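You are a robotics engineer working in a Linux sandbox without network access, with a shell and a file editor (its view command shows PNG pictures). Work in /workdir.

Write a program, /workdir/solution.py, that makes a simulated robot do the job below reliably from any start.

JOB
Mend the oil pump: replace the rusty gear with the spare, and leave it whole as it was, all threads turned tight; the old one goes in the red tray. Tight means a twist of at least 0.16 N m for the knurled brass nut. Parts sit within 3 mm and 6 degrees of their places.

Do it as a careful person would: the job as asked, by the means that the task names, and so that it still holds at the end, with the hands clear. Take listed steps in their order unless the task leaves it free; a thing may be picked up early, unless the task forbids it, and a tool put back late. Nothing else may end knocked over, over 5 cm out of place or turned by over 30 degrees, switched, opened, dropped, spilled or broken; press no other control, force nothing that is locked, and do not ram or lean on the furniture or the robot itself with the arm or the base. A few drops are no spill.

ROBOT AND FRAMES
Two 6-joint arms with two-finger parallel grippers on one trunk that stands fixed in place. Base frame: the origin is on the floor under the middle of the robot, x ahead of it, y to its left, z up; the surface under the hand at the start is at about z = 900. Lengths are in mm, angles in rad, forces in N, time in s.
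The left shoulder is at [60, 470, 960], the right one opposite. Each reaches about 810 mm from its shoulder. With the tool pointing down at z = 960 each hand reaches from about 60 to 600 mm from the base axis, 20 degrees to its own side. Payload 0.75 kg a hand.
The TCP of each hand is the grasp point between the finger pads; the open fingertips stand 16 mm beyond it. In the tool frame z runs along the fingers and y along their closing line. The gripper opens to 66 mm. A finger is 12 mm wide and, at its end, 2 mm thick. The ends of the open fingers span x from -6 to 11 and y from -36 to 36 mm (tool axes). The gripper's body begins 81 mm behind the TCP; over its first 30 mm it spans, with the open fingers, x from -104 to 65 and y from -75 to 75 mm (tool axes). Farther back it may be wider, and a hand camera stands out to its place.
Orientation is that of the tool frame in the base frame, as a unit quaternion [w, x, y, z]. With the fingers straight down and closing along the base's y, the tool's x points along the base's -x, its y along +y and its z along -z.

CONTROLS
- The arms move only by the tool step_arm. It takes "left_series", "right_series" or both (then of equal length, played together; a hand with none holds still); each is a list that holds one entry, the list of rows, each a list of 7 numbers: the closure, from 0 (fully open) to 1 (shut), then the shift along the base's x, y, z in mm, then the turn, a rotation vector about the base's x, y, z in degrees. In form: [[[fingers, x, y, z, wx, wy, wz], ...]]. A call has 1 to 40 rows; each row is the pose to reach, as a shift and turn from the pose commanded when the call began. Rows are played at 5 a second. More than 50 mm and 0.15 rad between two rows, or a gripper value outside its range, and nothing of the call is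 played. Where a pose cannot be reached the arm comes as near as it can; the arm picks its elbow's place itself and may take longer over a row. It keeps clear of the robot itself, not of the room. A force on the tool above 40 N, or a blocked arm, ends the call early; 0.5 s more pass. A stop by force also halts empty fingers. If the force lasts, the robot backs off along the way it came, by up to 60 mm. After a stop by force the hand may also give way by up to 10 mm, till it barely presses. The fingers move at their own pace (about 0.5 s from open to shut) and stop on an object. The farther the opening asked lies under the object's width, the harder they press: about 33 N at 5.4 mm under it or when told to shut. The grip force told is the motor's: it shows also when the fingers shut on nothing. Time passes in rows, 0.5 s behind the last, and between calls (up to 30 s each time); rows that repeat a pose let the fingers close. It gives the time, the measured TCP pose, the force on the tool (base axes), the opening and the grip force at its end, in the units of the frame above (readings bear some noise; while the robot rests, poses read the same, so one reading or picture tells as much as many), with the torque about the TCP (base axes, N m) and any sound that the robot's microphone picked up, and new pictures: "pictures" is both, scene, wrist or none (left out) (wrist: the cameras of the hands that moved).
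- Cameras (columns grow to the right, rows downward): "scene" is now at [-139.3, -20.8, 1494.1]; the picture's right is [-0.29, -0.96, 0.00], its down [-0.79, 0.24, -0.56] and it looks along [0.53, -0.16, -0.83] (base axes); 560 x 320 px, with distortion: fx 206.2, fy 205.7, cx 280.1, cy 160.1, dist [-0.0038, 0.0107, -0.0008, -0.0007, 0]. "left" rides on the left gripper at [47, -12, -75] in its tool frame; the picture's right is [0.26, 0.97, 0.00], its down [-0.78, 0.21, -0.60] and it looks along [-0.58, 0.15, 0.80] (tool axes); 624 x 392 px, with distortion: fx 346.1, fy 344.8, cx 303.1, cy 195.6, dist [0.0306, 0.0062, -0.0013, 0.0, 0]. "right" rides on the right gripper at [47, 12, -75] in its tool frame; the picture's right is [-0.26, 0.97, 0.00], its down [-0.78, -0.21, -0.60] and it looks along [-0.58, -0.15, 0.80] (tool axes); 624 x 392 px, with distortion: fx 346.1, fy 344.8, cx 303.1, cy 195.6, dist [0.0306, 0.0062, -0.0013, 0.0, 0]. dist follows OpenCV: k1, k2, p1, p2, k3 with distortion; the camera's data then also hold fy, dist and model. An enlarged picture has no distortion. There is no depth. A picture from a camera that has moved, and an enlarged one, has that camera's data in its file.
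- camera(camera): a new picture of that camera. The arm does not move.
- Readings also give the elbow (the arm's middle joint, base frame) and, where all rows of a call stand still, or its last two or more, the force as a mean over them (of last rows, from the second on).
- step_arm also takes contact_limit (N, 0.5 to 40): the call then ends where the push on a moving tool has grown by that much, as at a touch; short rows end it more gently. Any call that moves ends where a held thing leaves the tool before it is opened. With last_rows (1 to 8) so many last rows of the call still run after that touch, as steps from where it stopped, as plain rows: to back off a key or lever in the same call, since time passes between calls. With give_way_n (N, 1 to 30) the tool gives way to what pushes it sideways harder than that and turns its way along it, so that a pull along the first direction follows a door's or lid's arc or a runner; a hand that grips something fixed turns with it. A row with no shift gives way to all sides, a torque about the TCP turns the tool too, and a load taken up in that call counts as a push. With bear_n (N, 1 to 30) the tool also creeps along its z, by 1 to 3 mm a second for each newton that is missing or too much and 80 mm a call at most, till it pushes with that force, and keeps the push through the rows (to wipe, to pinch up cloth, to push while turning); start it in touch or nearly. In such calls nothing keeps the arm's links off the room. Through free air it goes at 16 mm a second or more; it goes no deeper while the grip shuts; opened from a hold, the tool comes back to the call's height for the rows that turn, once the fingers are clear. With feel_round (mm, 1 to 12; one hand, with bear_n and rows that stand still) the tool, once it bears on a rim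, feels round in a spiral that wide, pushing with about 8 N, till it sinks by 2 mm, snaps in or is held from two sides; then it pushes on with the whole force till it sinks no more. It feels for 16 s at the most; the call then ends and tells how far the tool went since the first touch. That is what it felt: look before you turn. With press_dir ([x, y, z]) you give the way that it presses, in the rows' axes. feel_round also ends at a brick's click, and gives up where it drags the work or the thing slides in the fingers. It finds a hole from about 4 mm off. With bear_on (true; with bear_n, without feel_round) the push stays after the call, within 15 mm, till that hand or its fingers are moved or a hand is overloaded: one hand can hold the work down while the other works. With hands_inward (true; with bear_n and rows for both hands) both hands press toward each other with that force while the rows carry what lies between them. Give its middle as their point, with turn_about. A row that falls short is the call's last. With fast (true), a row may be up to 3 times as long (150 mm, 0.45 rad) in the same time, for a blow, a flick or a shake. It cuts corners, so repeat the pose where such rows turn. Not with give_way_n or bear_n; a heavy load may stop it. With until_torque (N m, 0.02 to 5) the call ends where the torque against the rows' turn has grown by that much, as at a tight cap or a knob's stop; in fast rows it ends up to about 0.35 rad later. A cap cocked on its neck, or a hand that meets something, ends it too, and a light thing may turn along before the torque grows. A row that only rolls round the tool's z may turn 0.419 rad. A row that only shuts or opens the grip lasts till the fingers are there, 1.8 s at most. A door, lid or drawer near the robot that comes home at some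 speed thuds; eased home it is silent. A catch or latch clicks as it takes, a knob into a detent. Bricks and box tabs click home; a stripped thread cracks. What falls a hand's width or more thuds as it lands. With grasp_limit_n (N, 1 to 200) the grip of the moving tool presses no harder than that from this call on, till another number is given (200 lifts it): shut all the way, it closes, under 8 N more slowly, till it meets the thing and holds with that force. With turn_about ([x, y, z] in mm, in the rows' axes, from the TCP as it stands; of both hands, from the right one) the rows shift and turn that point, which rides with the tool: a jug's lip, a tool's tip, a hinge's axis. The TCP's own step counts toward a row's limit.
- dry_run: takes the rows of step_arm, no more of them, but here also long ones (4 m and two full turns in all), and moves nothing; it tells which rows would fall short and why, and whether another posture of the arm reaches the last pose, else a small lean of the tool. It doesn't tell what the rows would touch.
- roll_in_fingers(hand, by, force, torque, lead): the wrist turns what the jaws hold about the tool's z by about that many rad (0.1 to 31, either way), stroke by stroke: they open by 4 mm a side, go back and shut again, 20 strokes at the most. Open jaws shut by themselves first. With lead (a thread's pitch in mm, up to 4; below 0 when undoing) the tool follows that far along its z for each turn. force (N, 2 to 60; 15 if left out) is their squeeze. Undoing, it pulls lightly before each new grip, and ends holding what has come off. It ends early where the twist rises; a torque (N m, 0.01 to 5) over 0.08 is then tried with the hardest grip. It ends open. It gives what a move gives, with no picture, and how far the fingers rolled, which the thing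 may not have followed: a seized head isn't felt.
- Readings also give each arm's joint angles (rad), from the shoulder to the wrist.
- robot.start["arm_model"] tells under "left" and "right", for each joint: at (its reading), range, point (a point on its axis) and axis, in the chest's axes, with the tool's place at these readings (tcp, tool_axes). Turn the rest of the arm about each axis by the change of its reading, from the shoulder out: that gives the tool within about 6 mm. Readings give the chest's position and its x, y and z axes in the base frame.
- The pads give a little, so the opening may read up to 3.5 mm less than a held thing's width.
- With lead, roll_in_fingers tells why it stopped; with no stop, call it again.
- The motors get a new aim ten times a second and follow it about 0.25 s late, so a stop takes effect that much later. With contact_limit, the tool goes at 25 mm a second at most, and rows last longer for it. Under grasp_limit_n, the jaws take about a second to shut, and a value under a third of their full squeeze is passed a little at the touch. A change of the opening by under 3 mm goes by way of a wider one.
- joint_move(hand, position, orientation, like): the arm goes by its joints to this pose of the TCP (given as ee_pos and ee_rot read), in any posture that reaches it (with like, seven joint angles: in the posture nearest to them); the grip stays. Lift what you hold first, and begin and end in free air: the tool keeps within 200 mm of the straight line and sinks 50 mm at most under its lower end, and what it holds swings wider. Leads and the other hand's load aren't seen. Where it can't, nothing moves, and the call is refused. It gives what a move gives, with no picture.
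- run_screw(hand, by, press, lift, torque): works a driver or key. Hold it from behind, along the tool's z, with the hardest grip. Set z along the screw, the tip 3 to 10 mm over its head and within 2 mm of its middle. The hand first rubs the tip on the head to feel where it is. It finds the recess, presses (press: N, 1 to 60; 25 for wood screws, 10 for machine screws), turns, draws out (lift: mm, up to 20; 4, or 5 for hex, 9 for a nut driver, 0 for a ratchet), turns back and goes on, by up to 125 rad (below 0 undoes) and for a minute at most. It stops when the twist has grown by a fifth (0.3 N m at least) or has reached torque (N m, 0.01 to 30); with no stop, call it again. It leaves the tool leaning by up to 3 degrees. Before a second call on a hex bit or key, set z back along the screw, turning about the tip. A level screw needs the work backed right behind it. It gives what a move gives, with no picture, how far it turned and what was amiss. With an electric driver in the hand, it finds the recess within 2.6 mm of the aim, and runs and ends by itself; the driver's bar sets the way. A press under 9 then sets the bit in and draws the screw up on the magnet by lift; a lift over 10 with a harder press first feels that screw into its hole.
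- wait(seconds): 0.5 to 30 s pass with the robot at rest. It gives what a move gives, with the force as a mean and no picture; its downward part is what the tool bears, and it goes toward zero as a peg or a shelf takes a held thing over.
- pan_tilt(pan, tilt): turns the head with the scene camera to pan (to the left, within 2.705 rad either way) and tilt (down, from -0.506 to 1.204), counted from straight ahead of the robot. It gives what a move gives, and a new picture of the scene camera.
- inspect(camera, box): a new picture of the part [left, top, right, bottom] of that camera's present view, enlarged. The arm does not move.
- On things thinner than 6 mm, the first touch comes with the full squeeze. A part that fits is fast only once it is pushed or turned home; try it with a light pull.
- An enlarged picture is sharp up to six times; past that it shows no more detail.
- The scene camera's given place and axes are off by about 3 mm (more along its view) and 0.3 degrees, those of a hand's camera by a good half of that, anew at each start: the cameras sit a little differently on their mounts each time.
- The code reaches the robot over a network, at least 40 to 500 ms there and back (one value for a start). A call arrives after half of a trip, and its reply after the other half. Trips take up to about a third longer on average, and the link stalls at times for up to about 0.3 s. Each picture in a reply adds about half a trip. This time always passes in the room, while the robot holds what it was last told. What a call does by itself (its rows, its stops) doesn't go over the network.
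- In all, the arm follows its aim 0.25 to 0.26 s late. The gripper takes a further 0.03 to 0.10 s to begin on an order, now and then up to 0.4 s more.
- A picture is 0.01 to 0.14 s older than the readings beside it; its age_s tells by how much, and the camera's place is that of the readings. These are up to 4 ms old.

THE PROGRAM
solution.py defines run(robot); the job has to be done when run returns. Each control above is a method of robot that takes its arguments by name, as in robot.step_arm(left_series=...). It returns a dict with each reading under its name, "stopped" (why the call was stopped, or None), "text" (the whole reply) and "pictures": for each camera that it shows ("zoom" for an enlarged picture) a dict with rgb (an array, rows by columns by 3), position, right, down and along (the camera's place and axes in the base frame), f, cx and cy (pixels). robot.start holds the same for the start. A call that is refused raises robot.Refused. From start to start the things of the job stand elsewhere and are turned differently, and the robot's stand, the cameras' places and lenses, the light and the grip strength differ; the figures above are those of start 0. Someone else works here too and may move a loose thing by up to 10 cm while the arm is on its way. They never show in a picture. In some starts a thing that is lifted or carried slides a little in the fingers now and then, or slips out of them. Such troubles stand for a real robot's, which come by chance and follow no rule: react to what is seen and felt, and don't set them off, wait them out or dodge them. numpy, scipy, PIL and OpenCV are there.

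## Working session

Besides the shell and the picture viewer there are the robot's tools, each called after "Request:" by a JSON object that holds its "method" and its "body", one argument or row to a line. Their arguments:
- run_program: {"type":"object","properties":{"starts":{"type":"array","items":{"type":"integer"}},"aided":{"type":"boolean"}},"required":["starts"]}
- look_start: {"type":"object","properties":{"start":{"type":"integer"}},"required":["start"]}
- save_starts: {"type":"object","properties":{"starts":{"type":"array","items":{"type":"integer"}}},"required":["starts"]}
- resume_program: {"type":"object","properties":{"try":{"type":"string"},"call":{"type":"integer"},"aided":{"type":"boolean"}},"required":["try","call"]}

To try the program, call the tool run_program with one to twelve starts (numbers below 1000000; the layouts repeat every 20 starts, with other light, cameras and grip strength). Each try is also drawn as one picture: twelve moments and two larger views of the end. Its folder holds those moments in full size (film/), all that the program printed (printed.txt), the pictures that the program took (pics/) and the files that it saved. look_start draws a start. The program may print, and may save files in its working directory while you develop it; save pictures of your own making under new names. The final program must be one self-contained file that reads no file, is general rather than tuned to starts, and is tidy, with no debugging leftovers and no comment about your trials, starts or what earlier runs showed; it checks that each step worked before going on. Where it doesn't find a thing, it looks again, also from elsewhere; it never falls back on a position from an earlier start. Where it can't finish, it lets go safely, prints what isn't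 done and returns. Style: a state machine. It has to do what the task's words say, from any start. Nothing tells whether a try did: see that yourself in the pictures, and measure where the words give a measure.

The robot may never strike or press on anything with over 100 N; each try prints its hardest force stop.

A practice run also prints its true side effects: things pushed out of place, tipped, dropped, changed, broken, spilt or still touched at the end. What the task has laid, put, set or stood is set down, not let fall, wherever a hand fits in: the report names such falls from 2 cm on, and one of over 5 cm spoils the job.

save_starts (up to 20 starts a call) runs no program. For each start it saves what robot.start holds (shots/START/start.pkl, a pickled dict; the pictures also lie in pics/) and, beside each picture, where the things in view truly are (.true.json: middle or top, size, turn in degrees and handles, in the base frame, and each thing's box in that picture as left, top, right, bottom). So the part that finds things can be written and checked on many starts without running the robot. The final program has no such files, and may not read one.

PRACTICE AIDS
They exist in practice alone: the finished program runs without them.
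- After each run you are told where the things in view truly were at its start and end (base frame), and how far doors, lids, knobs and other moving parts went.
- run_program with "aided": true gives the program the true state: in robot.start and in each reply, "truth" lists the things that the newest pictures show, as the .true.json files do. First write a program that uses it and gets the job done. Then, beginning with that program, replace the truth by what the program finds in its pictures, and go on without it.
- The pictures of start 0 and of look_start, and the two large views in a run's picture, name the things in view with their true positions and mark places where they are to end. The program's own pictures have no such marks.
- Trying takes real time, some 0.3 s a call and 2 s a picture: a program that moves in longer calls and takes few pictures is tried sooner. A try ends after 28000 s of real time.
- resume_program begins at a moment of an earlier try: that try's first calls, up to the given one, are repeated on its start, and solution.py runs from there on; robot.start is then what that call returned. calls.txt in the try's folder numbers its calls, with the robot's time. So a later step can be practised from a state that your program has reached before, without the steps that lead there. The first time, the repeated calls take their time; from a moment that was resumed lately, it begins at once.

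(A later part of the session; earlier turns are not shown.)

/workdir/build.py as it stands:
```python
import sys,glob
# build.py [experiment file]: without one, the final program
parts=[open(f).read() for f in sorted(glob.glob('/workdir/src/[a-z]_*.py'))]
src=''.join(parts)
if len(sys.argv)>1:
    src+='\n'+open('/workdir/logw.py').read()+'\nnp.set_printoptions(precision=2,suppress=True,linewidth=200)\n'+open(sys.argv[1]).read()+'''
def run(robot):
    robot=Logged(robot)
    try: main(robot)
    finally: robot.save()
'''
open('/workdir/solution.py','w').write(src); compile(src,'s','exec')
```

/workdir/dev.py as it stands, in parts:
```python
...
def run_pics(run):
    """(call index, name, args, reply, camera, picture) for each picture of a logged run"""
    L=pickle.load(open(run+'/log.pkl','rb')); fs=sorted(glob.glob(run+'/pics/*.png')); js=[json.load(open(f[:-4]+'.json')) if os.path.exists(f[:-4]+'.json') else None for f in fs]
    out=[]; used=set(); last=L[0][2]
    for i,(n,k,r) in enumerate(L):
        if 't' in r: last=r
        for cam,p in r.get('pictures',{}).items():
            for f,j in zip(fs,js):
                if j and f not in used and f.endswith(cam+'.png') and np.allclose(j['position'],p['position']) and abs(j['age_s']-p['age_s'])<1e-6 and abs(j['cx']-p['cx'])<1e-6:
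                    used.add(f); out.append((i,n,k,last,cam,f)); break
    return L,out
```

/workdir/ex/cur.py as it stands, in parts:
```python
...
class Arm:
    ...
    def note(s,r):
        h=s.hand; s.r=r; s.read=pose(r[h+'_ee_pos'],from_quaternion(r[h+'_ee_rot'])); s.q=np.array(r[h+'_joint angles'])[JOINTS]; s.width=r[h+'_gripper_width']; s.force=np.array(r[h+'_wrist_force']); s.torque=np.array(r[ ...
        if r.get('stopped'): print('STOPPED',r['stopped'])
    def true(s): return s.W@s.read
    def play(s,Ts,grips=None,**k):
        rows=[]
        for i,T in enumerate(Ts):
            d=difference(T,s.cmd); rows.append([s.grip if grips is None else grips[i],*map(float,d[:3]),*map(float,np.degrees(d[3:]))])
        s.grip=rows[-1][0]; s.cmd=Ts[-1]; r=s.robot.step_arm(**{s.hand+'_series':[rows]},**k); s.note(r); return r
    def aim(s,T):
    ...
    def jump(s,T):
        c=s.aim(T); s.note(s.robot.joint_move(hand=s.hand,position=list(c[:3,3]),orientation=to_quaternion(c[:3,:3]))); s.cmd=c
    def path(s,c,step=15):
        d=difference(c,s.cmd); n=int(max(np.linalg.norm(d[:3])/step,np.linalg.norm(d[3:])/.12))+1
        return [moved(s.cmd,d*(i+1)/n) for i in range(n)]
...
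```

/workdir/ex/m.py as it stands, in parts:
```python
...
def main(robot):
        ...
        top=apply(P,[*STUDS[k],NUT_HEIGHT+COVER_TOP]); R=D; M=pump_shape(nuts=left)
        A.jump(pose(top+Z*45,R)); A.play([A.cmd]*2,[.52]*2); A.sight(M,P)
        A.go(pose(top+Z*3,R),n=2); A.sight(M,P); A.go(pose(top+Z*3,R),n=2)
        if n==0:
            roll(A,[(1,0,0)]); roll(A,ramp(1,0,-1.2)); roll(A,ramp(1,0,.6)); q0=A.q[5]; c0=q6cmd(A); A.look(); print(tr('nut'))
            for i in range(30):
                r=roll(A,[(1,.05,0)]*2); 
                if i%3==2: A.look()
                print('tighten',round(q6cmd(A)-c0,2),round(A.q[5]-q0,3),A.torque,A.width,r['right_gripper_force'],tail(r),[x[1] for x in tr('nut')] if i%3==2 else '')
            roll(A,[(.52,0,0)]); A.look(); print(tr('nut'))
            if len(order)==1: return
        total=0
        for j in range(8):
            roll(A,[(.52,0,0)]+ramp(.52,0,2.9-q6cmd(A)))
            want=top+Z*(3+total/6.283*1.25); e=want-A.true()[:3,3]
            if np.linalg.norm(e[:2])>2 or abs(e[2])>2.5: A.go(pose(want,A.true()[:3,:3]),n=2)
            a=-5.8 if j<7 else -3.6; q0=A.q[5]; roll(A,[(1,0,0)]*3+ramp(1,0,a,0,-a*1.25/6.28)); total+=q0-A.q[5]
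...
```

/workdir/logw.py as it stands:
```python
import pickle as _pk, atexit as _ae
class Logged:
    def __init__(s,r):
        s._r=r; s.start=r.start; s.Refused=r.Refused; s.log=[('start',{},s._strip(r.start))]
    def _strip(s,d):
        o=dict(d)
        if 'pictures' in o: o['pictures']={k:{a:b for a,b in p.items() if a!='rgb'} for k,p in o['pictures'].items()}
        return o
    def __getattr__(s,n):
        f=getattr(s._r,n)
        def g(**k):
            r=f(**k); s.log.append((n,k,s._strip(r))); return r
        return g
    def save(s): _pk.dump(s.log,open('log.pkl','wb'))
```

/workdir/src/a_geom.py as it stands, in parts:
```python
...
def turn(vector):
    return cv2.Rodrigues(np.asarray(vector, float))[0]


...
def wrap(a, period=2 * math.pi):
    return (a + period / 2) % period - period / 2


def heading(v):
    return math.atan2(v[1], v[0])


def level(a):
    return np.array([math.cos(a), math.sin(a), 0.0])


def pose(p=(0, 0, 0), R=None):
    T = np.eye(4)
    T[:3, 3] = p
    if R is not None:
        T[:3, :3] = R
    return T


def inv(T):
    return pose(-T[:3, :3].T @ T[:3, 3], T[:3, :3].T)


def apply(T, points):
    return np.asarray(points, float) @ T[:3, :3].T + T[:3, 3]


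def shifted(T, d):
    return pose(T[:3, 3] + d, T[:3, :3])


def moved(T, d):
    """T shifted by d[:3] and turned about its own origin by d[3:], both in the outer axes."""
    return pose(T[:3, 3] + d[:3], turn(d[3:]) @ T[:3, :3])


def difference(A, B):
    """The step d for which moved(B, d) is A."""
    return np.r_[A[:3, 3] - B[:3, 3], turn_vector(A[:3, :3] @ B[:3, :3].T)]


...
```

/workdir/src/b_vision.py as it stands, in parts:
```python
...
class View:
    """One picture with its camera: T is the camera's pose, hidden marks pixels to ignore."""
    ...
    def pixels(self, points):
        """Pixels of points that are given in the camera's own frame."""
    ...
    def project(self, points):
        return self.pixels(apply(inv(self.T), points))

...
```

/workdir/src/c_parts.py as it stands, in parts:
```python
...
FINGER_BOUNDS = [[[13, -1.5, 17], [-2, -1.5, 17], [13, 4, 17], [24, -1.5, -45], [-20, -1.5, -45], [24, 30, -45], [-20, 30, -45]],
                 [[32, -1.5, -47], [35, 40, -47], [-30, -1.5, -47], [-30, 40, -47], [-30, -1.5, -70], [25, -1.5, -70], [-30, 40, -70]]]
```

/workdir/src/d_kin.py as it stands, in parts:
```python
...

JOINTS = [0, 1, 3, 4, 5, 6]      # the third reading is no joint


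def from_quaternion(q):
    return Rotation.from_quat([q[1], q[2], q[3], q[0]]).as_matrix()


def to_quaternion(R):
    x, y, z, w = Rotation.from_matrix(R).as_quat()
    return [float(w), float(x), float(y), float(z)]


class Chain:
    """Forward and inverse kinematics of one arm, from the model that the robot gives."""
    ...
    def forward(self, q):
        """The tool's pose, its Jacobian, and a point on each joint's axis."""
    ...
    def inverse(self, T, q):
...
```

View /workdir/v/a.png

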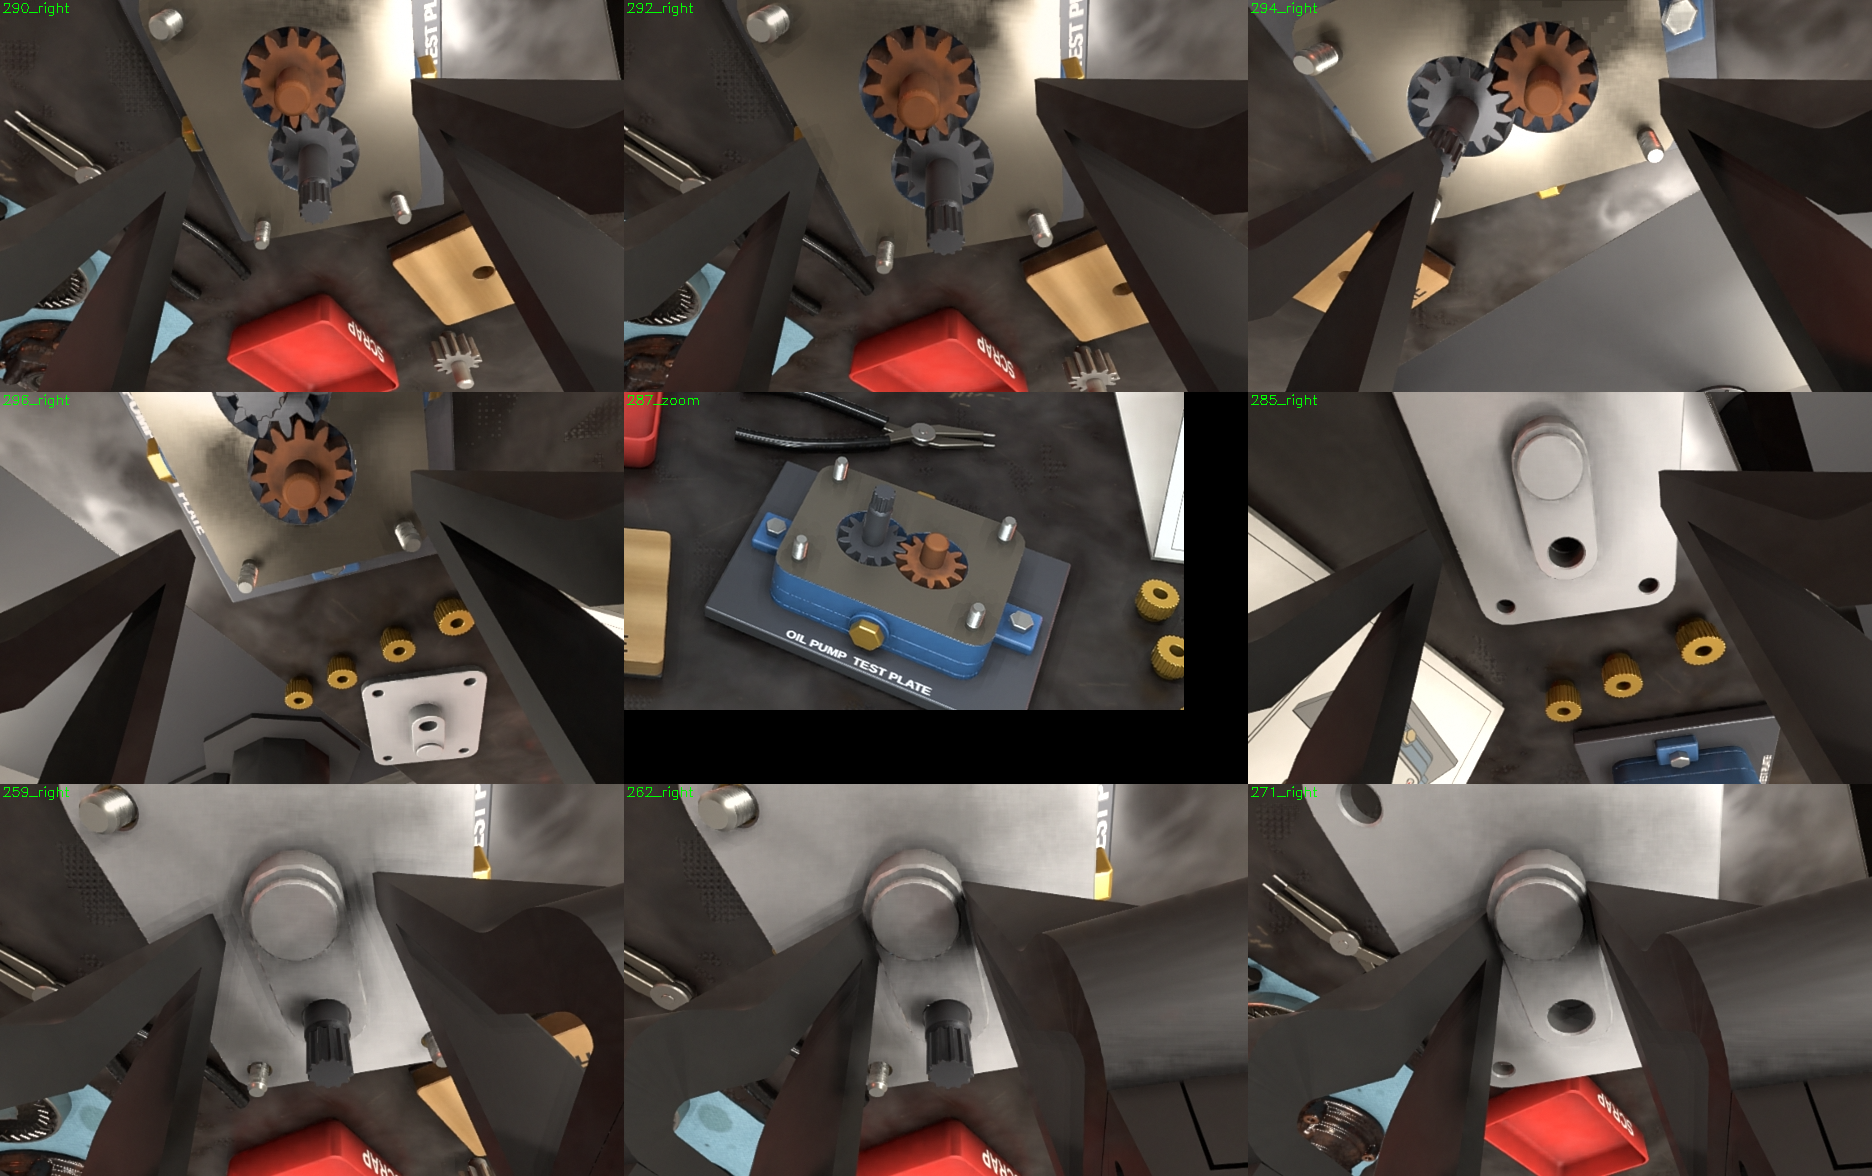

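```bash
cd /workdir && cat > an7.py <<'E'
exec(open('dev.py').read())
def replay(run,hand='right'):
    L=pickle.load(open(run+'/log.pkl','rb')); K=Chain(L[0][2],hand); cmd=None; out=[]
    for i,(n,k,r) in enumerate(L):
        if 't' not in r: continue
        read=pose(r[hand+'_ee_pos'],from_quaternion(r[hand+'_ee_rot'])); q=np.array(r[hand+'_joint angles'])[JOINTS]
        rows=[]
        if n=='joint_move' and k['hand']==hand: cmd=pose(k['position'],from_quaternion(k['orientation']))
        elif n=='step_arm' and hand+'_series' in k and cmd is not None:
            rows=[moved(cmd,np.r_[w[1:4],np.radians(w[4:])]) for w in k[hand+'_series'][0]]; cmd=rows[-1]
        if r.get('stopped'): cmd=read
        if cmd is None: continue
        T,J,_=K.forward(q); w=np.r_[[1/.06]*3,[1/.0007]*3]
        qf=q+np.linalg.lstsq(np.r_[J*w[:,None],np.eye(6)/.0003],np.r_[difference(read,T)*w,np.zeros(6)],rcond=None)[0]
        out.append((i,n,len(rows),K.inverse(cmd,q),qf,q,r,cmd,read))
    return K,out
if __name__=='__main__':
    K,o=replay('runs/010_start7')
    js=[j for j,x in enumerate(o) if x[1]=='joint_move']
    for j0 in js[1:3]:
        print('---'); q0=o[j0][3]
        for x in o[j0:j0+54]:
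            if x[1]=='joint_move' and x is not o[j0]: break
            print(x[2],'c',np.round((x[3]-q0)*1e3).astype(int),'q',np.round((x[4]-q0)*1e3,1),'lag',np.round((x[3]-x[4])*1e3,1))
E
python3 an7.py | tail -56
```

```text
11 c [   -1   -12    21    17   -26 -2601] q [   -1.2     9.9    21.     16.2   -22.8 -2599. ] lag [ -0.2 -21.6   0.    0.3  -3.   -2.2]
---
0 c [0 0 0 0 0 0] q [ 1.7 23.9 -2.1 -2.7  7.1 -5.6] lag [ -1.7 -23.9   2.1   2.7  -7.1   5.6]
1 c [0 0 0 0 0 0] q [ 1.7 23.9 -1.8 -2.7  7.2 -5.6] lag [ -1.7 -23.9   1.8   2.7  -7.2   5.6]
1 c [ 2  8 -6  3  4  3] q [ 1.8 22.6 -0.7 -0.9  5.6  1.2] lag [  0.2 -14.6  -4.8   3.9  -2.1   1.8]
1 c [  4  16 -11   6   7   6] q [ 2.5 23.  -0.6  1.1  5.4  4.1] lag [  1.5  -7.  -10.4   4.9   1.6   1.9]
1 c [  6  24 -16   9  10   9] q [ 2.2 23.7 -1.  10.1  5.7  4.1] lag [  3.8   0.3 -15.5  -1.1   4.8   4.9]
1 c [  8  32 -22  12  14  12] q [ 4.  33.1 -5.5 11.2  8.4  6.4] lag [  4.   -1.1 -16.5   0.8   5.6   5.6]
1 c [ 10  40 -28  15  17  15] q [  5.3  41.3 -13.5  14.9  14.1   6.5] lag [  4.7  -1.3 -14.    0.1   3.4   8.5]
1 c [ 12  48 -33  18  21  18] q [  8.4  50.1 -18.6  17.4  17.7  17.1] lag [  3.6  -2.1 -14.4   0.6   3.3   0.9]
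1 c [ 10  42 -29  16  18  16] q [  8.4  51.3 -22.3  17.6  21.2  17.1] lag [ 2.  -9.7 -6.3 -2.  -3.  -1.5]
1 c [  9  35 -24  13  15  13] q [  8.6  51.1 -22.4  16.7  19.4  17.2] lag [  0.2 -15.9  -1.8  -3.5  -4.   -4. ]
1 c [  7  29 -20  11  13  11] q [  6.1  50.9 -22.1  17.   19.1   8.2] lag [  1.1 -22.1   2.3  -6.2  -6.5   2.6]
1 c [  6  22 -15   8  10   8] q [  6.1  48.6 -17.1   9.9  14.4   8.1] lag [ -0.5 -26.2   1.7  -1.5  -4.6   0.3]
1 c [  4  16 -11   6   7   6] q [  5.9  43.2 -13.4   9.8  14.3   8.1] lag [ -1.9 -27.2   2.4  -3.8  -7.3  -2.1]
1 c [ 2 10 -7  4  4  4] q [ 4.7 32.1 -6.7  9.4  7.2  8.2] lag [ -2.3 -22.5   0.1  -5.8  -3.   -4.6]
1 c [ 1  3 -2  1  1  1] q [ 5.1 27.4 -3.8  2.7  4.8  8.4] lag [ -4.3 -24.2   1.6  -1.5  -3.4  -7.2]
1 c [-1 -3  2 -1 -1 -1] q [ 1.9 23.7 -2.1  3.1  4.9  8.3] lag [ -2.7 -26.9   4.3  -4.3  -6.3  -9.5]
1 c [ -2 -10   7  -4  -4  -4] q [ 2.4 17.6  2.2 -3.9  3.5  3. ] lag [ -4.8 -27.2   4.4   0.3  -7.7  -6.6]
1 c [ -4 -16  11  -6  -7  -6] q [-2.9 10.   8.1 -3.7  0.1 -3.7] lag [ -1.1 -26.    2.9  -2.3  -7.1  -2.3]
1 c [ -6 -22  15  -8 -10  -8] q [-3.5 -0.2 16.2 -4.3 -8.6 -3.8] lag [ -2.1 -22.2  -0.8  -4.1  -1.2  -4.6]
1 c [ -7 -29  20 -11 -13 -11] q [-5.4 -3.9 17.7 -4.4 -8.6 -4.1] lag [ -1.8 -24.9   2.1  -6.4  -4.   -6.7]
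1 c [ -9 -35  24 -13 -15 -13] q [ -5.1  -9.3  20.4 -11.  -10.1 -12.7] lag [ -3.7 -25.9   3.8  -2.2  -5.3  -0.5]
1 c [-10 -42  29 -16 -18 -16] q [ -7.1 -12.9  21.5 -11.1 -10.6 -14.7] lag [ -3.3 -28.7   7.1  -4.5  -7.6  -0.9]
1 c [-12 -48  33 -18 -21 -18] q [ -6.9 -20.8  25.7 -18.1 -10.6 -14.8] lag [ -5.1 -27.2   7.3   0.1 -10.4  -3.2]
1 c [-10 -42  29 -16 -18 -16] q [ -7.  -21.2  27.3 -18.1 -13.7 -14.8] lag [ -3.4 -20.4   1.3   2.5  -4.5  -0.8]
1 c [ -9 -35  24 -13 -15 -13] q [ -7.4 -21.6  28.3 -15.4 -14.2 -14.9] lag [ -1.4 -13.6  -4.1   2.2  -1.2   1.7]
1 c [ -7 -29  20 -11 -13 -11] q [ -7.4 -21.6  28.3 -15.4 -14.2 -14.9] lag [ 0.2 -7.2 -8.5  4.6  1.6  4.1]
1 c [ -6 -22  15  -8 -10  -8] q [ -5.3 -16.2  26.6 -13.2 -10.9  -5.8] lag [ -0.3  -6.2 -11.2   4.8   1.1  -2.6]
1 c [ -4 -16  11  -6  -7  -6] q [ -3.7 -13.9  25.  -13.3 -11.   -3.6] lag [ -0.3  -2.1 -14.    7.3   4.   -2.4]
1 c [ -2 -10   7  -4  -4  -4] q [-1.9 -5.1 18.6 -6.3 -4.4 -2.6] lag [ -0.5  -4.5 -12.    2.7   0.2  -1. ]
1 c [-1 -3  2 -1 -1 -1] q [-1.8 -0.3 15.2 -6.2 -3.5 -2.6] lag [  1.   -2.9 -13.    5.    2.1   1.4]
1 c [  0  36 -20  13  -7  -2] q [-0.3 39.  -4.9 11.1 -3.2 -2.6] lag [  0.6  -3.  -14.7   2.4  -3.4   0.3]
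5 c [  0  36 -20  13  -7  -2] q [-0.4 40.1 -6.  13.  -4.8 -2.7] lag [  0.6  -4.1 -13.6   0.5  -1.8   0.4]
2 c [  7  -7   3 -14   9   1] q [  9.1  15.1   0.5 -13.    9.2   4.3] lag [ -2.5 -22.3   2.2  -1.1  -0.4  -3.1]
4 c [ -3  23 -11  -1 -13  -3] q [ 3.1 27.5  2.1 -6.1 -8.4  3.5] lag [ -6.5  -4.4 -13.    4.7  -4.4  -6.4]
1 c [ -6 -19  14  -7  -1  14] q [-1.   3.7 10.6 -6.  -1.4 11.5] lag [ -4.9 -22.7   3.2  -0.6   0.9   2.9]
2 c [  9  18   2  -7 -12  14] q [ 7.4 25.1 12.3 -5.7 -6.8 17.2] lag [  1.9  -7.1 -10.1  -1.   -5.   -3.1]
4 c [  0 -31   7   8   4  13] q [ 5.2 -7.1 11.1  3.7  2.1 15.3] lag [ -4.9 -23.7  -4.3   4.6   1.9  -2.8]
5 c [  0 -31   7   8   4  13] q [ 5.2 -7.5 11.1  3.7  2.4 15.3] lag [ -4.9 -23.2  -4.3   4.6   1.6  -2.8]
1 c [ -9   2  -2 -13   5  11] q [ -3.6   1.7  11.2 -11.4   2.5  15. ] lag [ -5.6   0.6 -13.5  -1.7   2.4  -4.4]
2 c [  2 -19  19   0   0   8] q [ 0.4  3.1 15.4 -3.8  2.2 11.1] lag [  1.4 -22.3   3.3   4.1  -1.8  -3.5]
4 c [ -7  26  10   9 -11   9] q [-4.2 25.3 16.8  9.3 -8.2 11.1] lag [-2.8  0.3 -6.7 -0.7 -2.6 -2.1]
1 c [ -6 -33  20  11  13  -1] q [ -4.8 -10.3  16.   10.3  17.5   8.3] lag [ -1.4 -23.1   3.5   0.6  -4.3  -9.2]
2 c [ -5 -39   8   7  12  -7] q [ -3.6 -16.2  16.5   9.6  19.6   4.3] lag [ -0.9 -23.2  -8.4  -3.   -7.8 -10.8]
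5 c [ -5 -39   8   7  12  -7] q [ -3.1 -18.3  15.2   9.8  19.5   4. ] lag [ -1.4 -21.1  -7.2  -3.2  -7.8 -10.6]
4 c [ -6  11  17  14 -12  -1] q [-4.1 14.  17.9 16.6 -4.9 -0.4] lag [-1.6 -2.8 -1.1 -2.7 -7.3 -0.1]
1 c [  8  -6   5 -14   6  13] q [ 8.  15.  16.3 -9.2  3.6 10.3] lag [ -0.1 -21.2 -11.4  -5.    2.5   2.3]
2 c [ 7 31  9 -8  9 -9] q [  9.7  34.   15.7 -10.5   5.6  -0.9] lag [-3.2 -3.2 -6.9  2.9  3.8 -7.7]
4 c [  7 -35  18 -10  -4  -5] q [  9.3 -10.6  15.3  -9.6   1.9  -3.8] lag [ -2.7 -24.3   2.6  -0.5  -6.3  -1.7]
1 c [  4 -26  -6 -15  -8  -2] q [  9.6 -11.    5.3 -17.6  -0.    3.3] lag [ -5.8 -14.7 -11.    2.8  -8.3  -5.7]
5 c [  4 -26  -6 -15  -8  -2] q [  8.7 -10.9   1.9 -17.1   0.6   3.2] lag [ -4.9 -14.8  -7.6   2.3  -8.9  -5.5]
2 c [-8 11 -7  7  5 -2] q [-1.6 15.   2.3  4.2  4.1  1.5] lag [-6.2 -4.3 -8.9  2.6  1.3 -3.5]
4 c [ 7 11 17 -5  2 -9] q [ 3.9 16.4 18.  -0.9  4.2 -3.7] lag [ 3.5 -5.8 -1.  -3.9 -2.7 -5.4]
1 c [ 10 -21 -13 -13  -8   8] q [ 10.4  -2.2   3.9 -15.1  -1.8  11.4] lag [ -0.5 -18.3 -17.3   2.3  -6.7  -3.5]
2 c [  4 -30  -7  -2   6  -1] q [ 9.6 -7.7  1.8 -7.8  5.1  3.1] lag [ -5.7 -22.   -8.6   5.4   0.6  -4.4]
```

```bash
cd /workdir && cat > an8.py <<'E'
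exec(open('an7.py').read().split("if __name__")[0])
for run in sorted(glob.glob('runs/*')):
    if not os.path.exists(run+'/log.pkl'): continue
    try: K,o=replay(run)
    except Exception as e: print(run,e); continue
    rows=[[] for _ in range(6)]
    for a,b in zip(o,o[1:]):
        if b[6]['right_gripper_force']>3 or b[6].get('stopped') or b[2]>8 and b[2]<14: continue
        dq=b[4]-a[4]; dc=b[3]-a[3]; lag=b[3]-b[4]
        if np.abs(lag).max()>.06: continue
        pts=K.forward(b[4])[2]; r=np.linalg.norm((pts-K.shoulder)[:,:2],axis=1)
        for j in range(6):
            if abs(dq[j])>.012 and dq[j]*dc[j]>0: rows[j].append((np.sign(dq[j]),r[4],r[4]-r[2],lag[j]*1e3))
    s=run[5:]+' '
    for j in range(6):
        d=np.array(rows[j])
        if len(d)<6 or abs(d[:,0].mean())>.9: s+=' | -'; continue
        g=[np.ones(len(d)),d[:,1]/500,d[:,2]/300,np.ones(len(d)),np.ones(len(d)),np.ones(len(d))][j]
        A=np.c_[g,d[:,0]*(g if j==1 else 1)]; x=np.linalg.lstsq(A,d[:,3],rcond=None)[0]
        s+=' | %d sag %.1f band %.1f res %.1f'%(len(d),x[0],x[1],(A@x-d[:,3]).std())
    print(s)
E
python3 an8.py
```

```text
004_start0  | 39 sag 0.0 band 2.1 res 1.9 | 60 sag -21.3 band 12.9 res 5.3 | 74 sag -7.0 band 8.4 res 7.2 | 52 sag -0.5 band 3.2 res 2.4 | 84 sag -1.4 band 3.2 res 5.2 | 62 sag 0.3 band 2.7 res 2.8
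004_start3  | 38 sag 0.6 band 2.5 res 1.5 | 53 sag -18.5 band 14.7 res 5.0 | 79 sag -11.5 band 8.1 res 7.6 | 53 sag -0.1 band 2.6 res 2.0 | 84 sag 1.0 band 3.5 res 5.2 | 63 sag -0.0 band 3.1 res 2.6
005_start12  | 8 sag -2.0 band 0.9 res 2.4 | 6 sag -21.5 band 18.6 res 1.8 | 8 sag -8.9 band 10.7 res 2.2 | - | 7 sag 1.3 band 7.4 res 3.3 | 11 sag -1.5 band 3.3 res 2.0
005_start3  | 9 sag -1.2 band 0.9 res 2.6 | 7 sag -21.1 band 17.8 res 1.4 | 8 sag -8.5 band 9.9 res 2.2 | - | 7 sag -0.6 band 6.1 res 2.9 | 11 sag -1.7 band 3.5 res 2.0
006_start3  | 10 sag -1.6 band -1.0 res 1.9 | 126 sag -18.1 band 10.6 res 7.1 | 104 sag -9.3 band 3.4 res 6.6 | 29 sag 1.1 band 0.1 res 1.7 | 78 sag 0.1 band -0.0 res 3.9 | 53 sag -0.5 band -0.4 res 3.0
006_start7  | - | 127 sag -18.9 band 9.7 res 6.4 | 109 sag -7.1 band 3.3 res 5.9 | 33 sag -0.3 band 0.2 res 2.0 | 77 sag -0.4 band 0.5 res 3.5 | 32 sag -0.5 band 0.6 res 2.4
007_start12  | - | - | - | - | - | -
007_start3  | - | - | - | - | - | -
008_start1  | - | - | - | - | - | 6 sag -0.7 band 4.8 res 3.0
008_start18  | - | - | - | - | - | -
008_start3  | - | - | - | - | - | -
009_start3  | - | - | - | - | - | -
009_start7  | - | - | - | - | - | -
010_start3  | - | 17 sag -16.9 band 13.2 res 2.5 | 20 sag -9.1 band 7.5 res 3.8 | - | 19 sag 0.5 band 1.3 res 2.2 | -
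010_start7  | 8 sag -0.6 band 0.7 res 1.3 | 33 sag -19.6 band 13.2 res 4.7 | 29 sag -11.8 band 1.0 res 10.9 | 10 sag 0.4 band 1.8 res 2.4 | 20 sag -0.6 band 1.6 res 7.6 | 9 sag -2.0 band 3.2 res 3.7
```

```bash
cd /workdir && cat > an9.py <<'E'
exec(open('dev.py').read())
import collections
names=collections.Counter()
T={}
for s in range(20):
    d={}
    for f in glob.glob(f'shots/{s}/pics/*.true.json'):
        j=json.load(open(f)); j=j if isinstance(j,list) else j.get('things',j)
        for t in j: d.setdefault(t['name'],t)
    T[s]=d; names.update(d.keys())
print(names)
for s in range(20):
    d=T[s]; st=pickle.load(open(f'shots/{s}/start.pkl','rb'))
    def f(n): return '%4d %4d %4d'%(*d[n]['centre'][:2],d[n]['yaw']) if n in d and 'centre' in d[n] else '-'*14
    print('%2d'%s,'pump',f('oil pump body'),'| spare',f('spare'),'| blk',f('spare part block'),'| tray',f('red tray'),'| leaf',f('leaflet'),'| insp',f('inspection cover'),'| pli',f('circlip pliers'),'| R',np.round(st['right_ee_pos'][:2]),'L',np.round(st['left_ee_pos'][:2]))
E
python3 an9.py
```

```text
Counter({'oil pump body': 20, 'splined driving gear': 20, 'spare': 20, 'pump cover': 20, 'knurled brass nut': 20, 'red tray': 20, 'pliers handle': 20, 'spare part block': 18, 'circlip pliers': 16, 'leaflet': 10, 'neutral switch': 8, 'inspection cover': 8, 'washer': 7, 'breather': 6, 'steel tongs': 6, 'gauge lifter': 4, 'soak pan': 4, 'gauge needle': 3, 'dial gauge': 3, 'cap nut': 1})
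 0 pump  429 -100  -73 | spare  369  211  132 | blk  367   99  -97 | tray -------------- | leaf -------------- | insp  400  460  -90 | pli  571  -81  -90 | R [ 256. -132.] L [268. 108.]
 1 pump  463 -118 -102 | spare  434  172 -100 | blk  422   93  -76 | tray -------------- | leaf  588 -462  -88 | insp -------------- | pli -------------- | R [ 241. -667.] L [272. 100.]
 2 pump  421 -118  -86 | spare  361  205 -103 | blk  353  107  -85 | tray -------------- | leaf  550 -447  -92 | insp -------------- | pli  571  -81  -90 | R [ 239. -668.] L [273.  96.]
 3 pump  362 -137 -112 | spare  396  144 -142 | blk  335   50  -90 | tray -------------- | leaf -------------- | insp -------------- | pli  521 -131  -90 | R [ 291. -201.] L [278.  78.]
 4 pump  370 -130  -89 | spare  332   94 -134 | blk  372  232  -94 | tray -------------- | leaf  569 -342  -90 | insp -------------- | pli  571   19  -90 | R [ 303. -184.] L [274.  93.]
 5 pump  334  -28 -104 | spare  471   51 -155 | blk  332  187  -82 | tray -------------- | leaf -------------- | insp -------------- | pli  521  -31  -90 | R [277. -84.] L [267. 111.]
 6 pump  389  -52 -100 | spare  405  281  151 | blk  361  139  -85 | tray -------------- | leaf -------------- | insp  400  510  -90 | pli  571  -31  -90 | R [277. -83.] L [310. 172.]
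 7 pump  453 -101  -72 | spare  472  195  172 | blk  449   82  -96 | tray -------------- | leaf  592 -472  -92 | insp -------------- | pli -------------- | R [ 244. -663.] L [271. 100.]
 8 pump  338 -126 -102 | spare  464  -27  174 | blk -------------- | tray -------------- | leaf -------------- | insp  350  410  -90 | pli  521 -131  -90 | R [ 298. -191.] L [397. 470.]
 9 pump  455 -123  -86 | spare  357   44  114 | blk  453   46  -92 | tray -------------- | leaf  605 -497  -91 | insp  450  410  -90 | pli -------------- | R [ 227. -678.] L [278.  81.]
10 pump  369 -147  -72 | spare  382  165  140 | blk  308   53  -99 | tray -------------- | leaf -------------- | insp  350  410  -90 | pli -------------- | R [ 299. -189.] L [397. 470.]
11 pump  443  -92  -81 | spare  290 -131 -157 | blk  414  129  -98 | tray -------------- | leaf  543 -439  -89 | insp  400  460  -90 | pli  571  -81  -90 | R [ 255. -138.] L [300. 470.]
12 pump  376 -130  -83 | spare  511  -37   48 | blk  373  129  -75 | tray -------------- | leaf -------------- | insp -------------- | pli  571  -81  -90 | R [ 308. -173.] L [277.  82.]
13 pump  366  -34  -88 | spare  493  -27 -179 | blk  421  203  -61 | tray -------------- | leaf  556 -367  -90 | insp -------------- | pli  571   19  -90 | R [277. -82.] L [262. 123.]
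14 pump  351 -158 -103 | spare  260   63 -126 | blk -------------- | tray -------------- | leaf -------------- | insp  350  410  -90 | pli  521 -131  -90 | R [ 300. -189.] L [397. 471.]
15 pump  414 -124  -83 | spare  482   27 -175 | blk  354  103  -82 | tray -------------- | leaf  556 -463  -90 | insp -------------- | pli  571  -81  -90 | R [ 288. -206.] L [275.  90.]
16 pump  416  -92  -88 | spare  487   72   82 | blk  413  224  -80 | tray -------------- | leaf -------------- | insp -------------- | pli  621   19  -90 | R [ 267. -110.] L [268. 108.]
17 pump  420 -128  -84 | spare  341  199   28 | blk  410   66 -105 | tray -------------- | leaf  560 -464  -87 | insp  400  460  -90 | pli  571  -81  -90 | R [ 236. -671.] L [269. 107.]
18 pump  446  -97  -82 | spare  435  209  111 | blk  357   93  -93 | tray -------------- | leaf -------------- | insp -------------- | pli  571  -81  -90 | R [ 309. -172.] L [275.  88.]
19 pump  445 -127  -81 | spare  368   40  129 | blk  438   84  -84 | tray -------------- | leaf  593 -459  -91 | insp -------------- | pli  621  -81  -90 | R [ 226. -680.] L [283.  60.]
```

```bash
cd /workdir && cat > src/e_arm.py <<'E'


def attitude(bearing, lean=0.0):
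    """Fingers down with the hand's camera looking toward the bearing; a lean tips the fingers that way too."""
    return turn(Z * bearing) @ turn(-Y * lean) @ np.diag([-1.0, 1, -1])


def closure_for(opening):
    return float(np.clip(1 - opening / 66.0, 0, 1))


class Arm:
    """One soft arm. All poses are true poses in the world: W takes the motors' reading there, and is
    kept up to date by the hand's camera. Commands carry extra for the joints' sag and friction."""

    def __init__(self, robot, hand):
        self.robot, self.hand = robot, hand
        self.chain = Chain(robot.start, hand)
        self.W = np.eye(4)
        self.closure = 0.0
        self.bias = np.zeros(6)         # learnt extra for each joint
        self.note(robot.start)
        self.resync()
        self.mount = inv(self.read) @ View(robot.start["pictures"][hand]).T
        self.calibrated = False

    def note(self, reply):
        h = self.hand
        self.read = pose(reply[h + "_ee_pos"], from_quaternion(reply[h + "_ee_rot"]))
        self.q = self.chain.inverse(self.read, np.array(reply[h + "_joint angles"])[JOINTS])
        self.width, self.squeeze = reply[h + "_gripper_width"], reply[h + "_gripper_force"]
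        self.force, self.torque = np.array(reply[h + "_wrist_force"]), np.array(reply[h + "_torque"])
        self.stopped = reply.get("stopped") or ""

    def resync(self):
        """Takes the measured pose as the commanded one, as the robot does after a stop."""
        self.command, self.goal, self.slide = self.read, self.q, np.zeros(6)

    @property
    def pose(self):
        return self.W @ self.read

    @property
    def target(self):
        return self.W @ self.chain.forward(self.goal)[0]

    def radial(self, point):
        return heading(point - self.chain.shoulder)

    def stretch(self, T):
        """The distance from the shoulder to the wrist with the tool at T."""
        return np.linalg.norm(apply(T, [0, 0, -WRIST]) - self.chain.shoulder)

    def softness(self, q):
        """How far each joint sags under the arm's weight, and how far its friction holds it back."""
        out = np.linalg.norm((self.chain.forward(q)[2] - self.chain.shoulder)[:, :2], axis=1)
        return (np.array([0, 0.039 * out[4], 0.028 * (out[4] - out[2]), 0, 0, 0]) * 1e-3,
                np.array([2.5, 0.026 * out[4], 8.5, 3, 4, 3.5]) * 1e-3)

    def command_for(self, q, slide):
        sag, band = self.softness(q)
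        return self.chain.forward(q - sag + band * slide + self.bias)[0]

    def commands(self, poses):
        """The commands that lead the tool through the poses."""
        out = []
        for T in poses:
            q = self.chain.inverse(inv(self.W) @ T, self.goal)
            self.slide = np.clip(self.slide + (q - self.goal) / 0.002, -0.8, 0.8)
            self.goal = q
            out.append(self.command_for(q, self.slide))
        return out

    def play(self, commands, closures=None, **options):
        closures = [self.closure] * len(commands) if closures is None else closures
        for first in range(0, len(commands), 40):
            part = slice(first, first + 40)
            steps = [difference(T, self.command) for T in commands[part]]
            rows = [[c, *map(float, d[:3]), *map(float, np.degrees(d[3:]))] for c, d in zip(closures[part], steps)]
            self.note(self.robot.step_arm(**{self.hand + "_series": [rows]}, **options))
            self.command, self.closure = commands[part][-1], rows[-1][0]
            if self.stopped:
                print("STOP", self.hand, self.stopped)  #dev
                self.resync()
                return

    def line(self, T, step, start=None):
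        start = self.target if start is None else start
        d = difference(T, start)
        rows = int(max(np.linalg.norm(d[:3]) / step, np.linalg.norm(d[3:]) / 0.11)) + 1
        return [moved(start, d * (k + 1) / rows) for k in range(rows)]

    def move(self, *poses, step=25.0):
        """Along straight lines through the poses."""
        path = []
        for T in poses:
            path += self.line(T, step, path[-1] if path else None)
        self.play(self.commands(path))

    def shake(self):
        """A dying shake of all joints about the goal, after which friction holds none of them back."""
        self.slide = np.zeros(6)
        signs = np.array([1.5, 1.2, -1.25, 2, 1.7, 1.7])
        return [self.command_for(self.goal, signs * size * (-1) ** k) for k, size in enumerate([*np.linspace(1.8, 0.5, 8), 0])]

    def learn(self, gain):
        self.bias = np.clip(self.bias + gain * (self.goal - self.q), -0.03, 0.03)

    def error(self, T, point=(0, 0, 0)):
        """How far a point that rides with the tool is from where it would be with the tool at T."""
        return apply(T, point) - apply(self.pose, point)

    def settle(self, T, across=1.0, along=2.0, point=(0, 0, 0), tries=4):
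        """Brings the tool to T, to within so many mm across and along the vertical if it can."""
        for _ in range(tries):
            self.play(self.commands(self.line(T, 12.0)) + self.shake())
            miss = self.error(T, point)
            print("      settle", miss)  #dev
            if self.stopped or (np.linalg.norm(miss[:2]) < across and abs(miss[2]) < along):
                return
            self.learn(0.6)

    def jump(self, T):
        """By the joints, through free air."""
        guess = [self.radial(T[:3, 3]), 0.3, 0.9, 0, 1.9, wrap(self.radial(T[:3, 3]) - heading(-T[:3, 0]))]
        q = self.chain.inverse(inv(self.W) @ T, guess)
        c = self.command_for(q, np.zeros(6))
        like = [float(v) for v in np.insert(q, 2, 0.0)]
        self.note(self.robot.joint_move(hand=self.hand, position=c[:3, 3].tolist(), orientation=to_quaternion(c[:3, :3]), like=like))
        self.command, self.goal, self.slide = c, q, np.zeros(6)
        if self.stopped:
            self.resync()

    def fingers(self, closure, **options):
        self.play([self.command], [closure], **options)

    def look(self):
        view = View(self.robot.camera(camera=self.hand)["pictures"][self.hand])
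        view.T = self.pose @ self.mount
        mask = np.zeros(view.hidden.shape, np.uint8)
        for side in (1, -1):
            for corners in FINGER_BOUNDS:
                uv = view.pixels(apply(inv(self.mount), (np.array(corners) + [0, self.width / 2, 0]) * [1, side, 1]))
                cv2.fillConvexPoly(mask, cv2.convexHull(uv.astype(np.int32)), 1)
        view.hidden = mask > 0
        return view
E
python3 - <<'E'
s=open('/workdir/src/d_kin.py').read()
s=s.replace("JOINTS = [0, 1, 3, 4, 5, 6]      # the third reading is no joint\n","JOINTS = [0, 1, 3, 4, 5, 6]      # the third reading is no joint\nWRIST = 200.0                    # from the wrist's centre to the TCP\nREACH = 594.0                    # the farthest that the wrist is taken from the shoulder\n")
open('/workdir/src/d_kin.py','w').write(s)
s=open('/workdir/build.py').read()
s=s.replace("if len(sys.argv)>1:","if len(sys.argv)==1: src=''.join(l for l in src.splitlines(True) if '#dev' not in l)\nif len(sys.argv)>1:")
open('/workdir/build.py','w').write(s)
E
cat > ex/d1.py <<'E'
def main(robot):
    def tr(name,r=None): return [t for t in (r or robot.log[-1][2])['truth'] if t['name']==name and 'centre' in t]
    R,L=Arm(robot,'right'),Arm(robot,'left')
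    R.jump(pose([260,-470,1140],attitude(0))); L.jump(pose([260,470,1140],attitude(0)))
    r=robot.pan_tilt(pan=0,tilt=.85); v=View(r['pictures']['scene'])
    def zoom(p,z):
        u=v.project(np.array(p,float)); w,h=280/z,160/z; robot.inspect(camera='scene',box=[int(u[0]-w),int(u[1]-h),int(u[0]+w),int(u[1]+h)])
    pump,spare,tray=[np.array(tr(n,r)[0]['centre']) for n in ('oil pump body','spare','red tray')]
    zoom([430,-50,900],1.8); zoom([430,100,900],3); zoom([400,-350,900],3); zoom(pump,6); zoom(spare,6)
    A=min((R,L),key=lambda A:np.linalg.norm(spare-A.chain.shoulder))
    for up in (90,45):
        p=spare+Z*(24+up)
        for lean in np.radians([0,10,15,20,25,30,35,40]):
            T=pose(p,attitude(A.radial(p),lean))
            if A.stretch(T)<REACH: break
        A.jump(T) if up==90 else A.move(T)
        A.look(); print(A.hand,np.degrees(lean),A.error(T))
    A.move(shifted(A.target,Z*60))
    if A is R: R.jump(pose([260,-470,1140],attitude(0)))
    p=tray+Z*120-level(L.radial(tray))*20
    for lean in np.radians([0,10,15,20,25,30,35,40]):
        T=pose(p,attitude(L.radial(p),lean))
        if L.stretch(T)<REACH: break
    L.jump(T); L.look(); print(np.degrees(lean),L.error(T))
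E
python3 build.py ex/d1.py; python3 - <<'E'
import pickle,numpy as np
exec(open('/workdir/dev.py').read())
st=pickle.load(open('/workdir/shots/0/start.pkl','rb'))
for h in ('right','left'):
    K=Chain(st,h); q=np.array(st[h+'_joint angles'])[JOINTS]; T,J,p=K.forward(q); print(K.shoulder,K.range.T,apply(inv(T),p[4]),apply(inv(T),p[5]))
    import time; t=time.time()
    for i in range(100): K.inverse(shifted(T,Z*10),q)
    print((time.time()-t)*10,'ms')
E
```

```text
[  60.1 -469.9  960.1] [[-3.05 -1.82  0.03 -3.05 -1.83 -3.05]
 [ 3.05  1.22  3.11  3.05  2.2   3.05]] [  -0.14    0.   -199.72] [ -0.     0.01 -95.01]
1.069941520690918 ms
[ 60.1 470.1 960.1] [[-3.05 -1.82  0.03 -3.05 -1.83 -3.05]
 [ 3.05  1.22  3.11  3.05  2.2   3.05]] [  -0.11   -0.06 -199.72] [  0.01  -0.04 -95.01]
0.9792041778564453 ms
```

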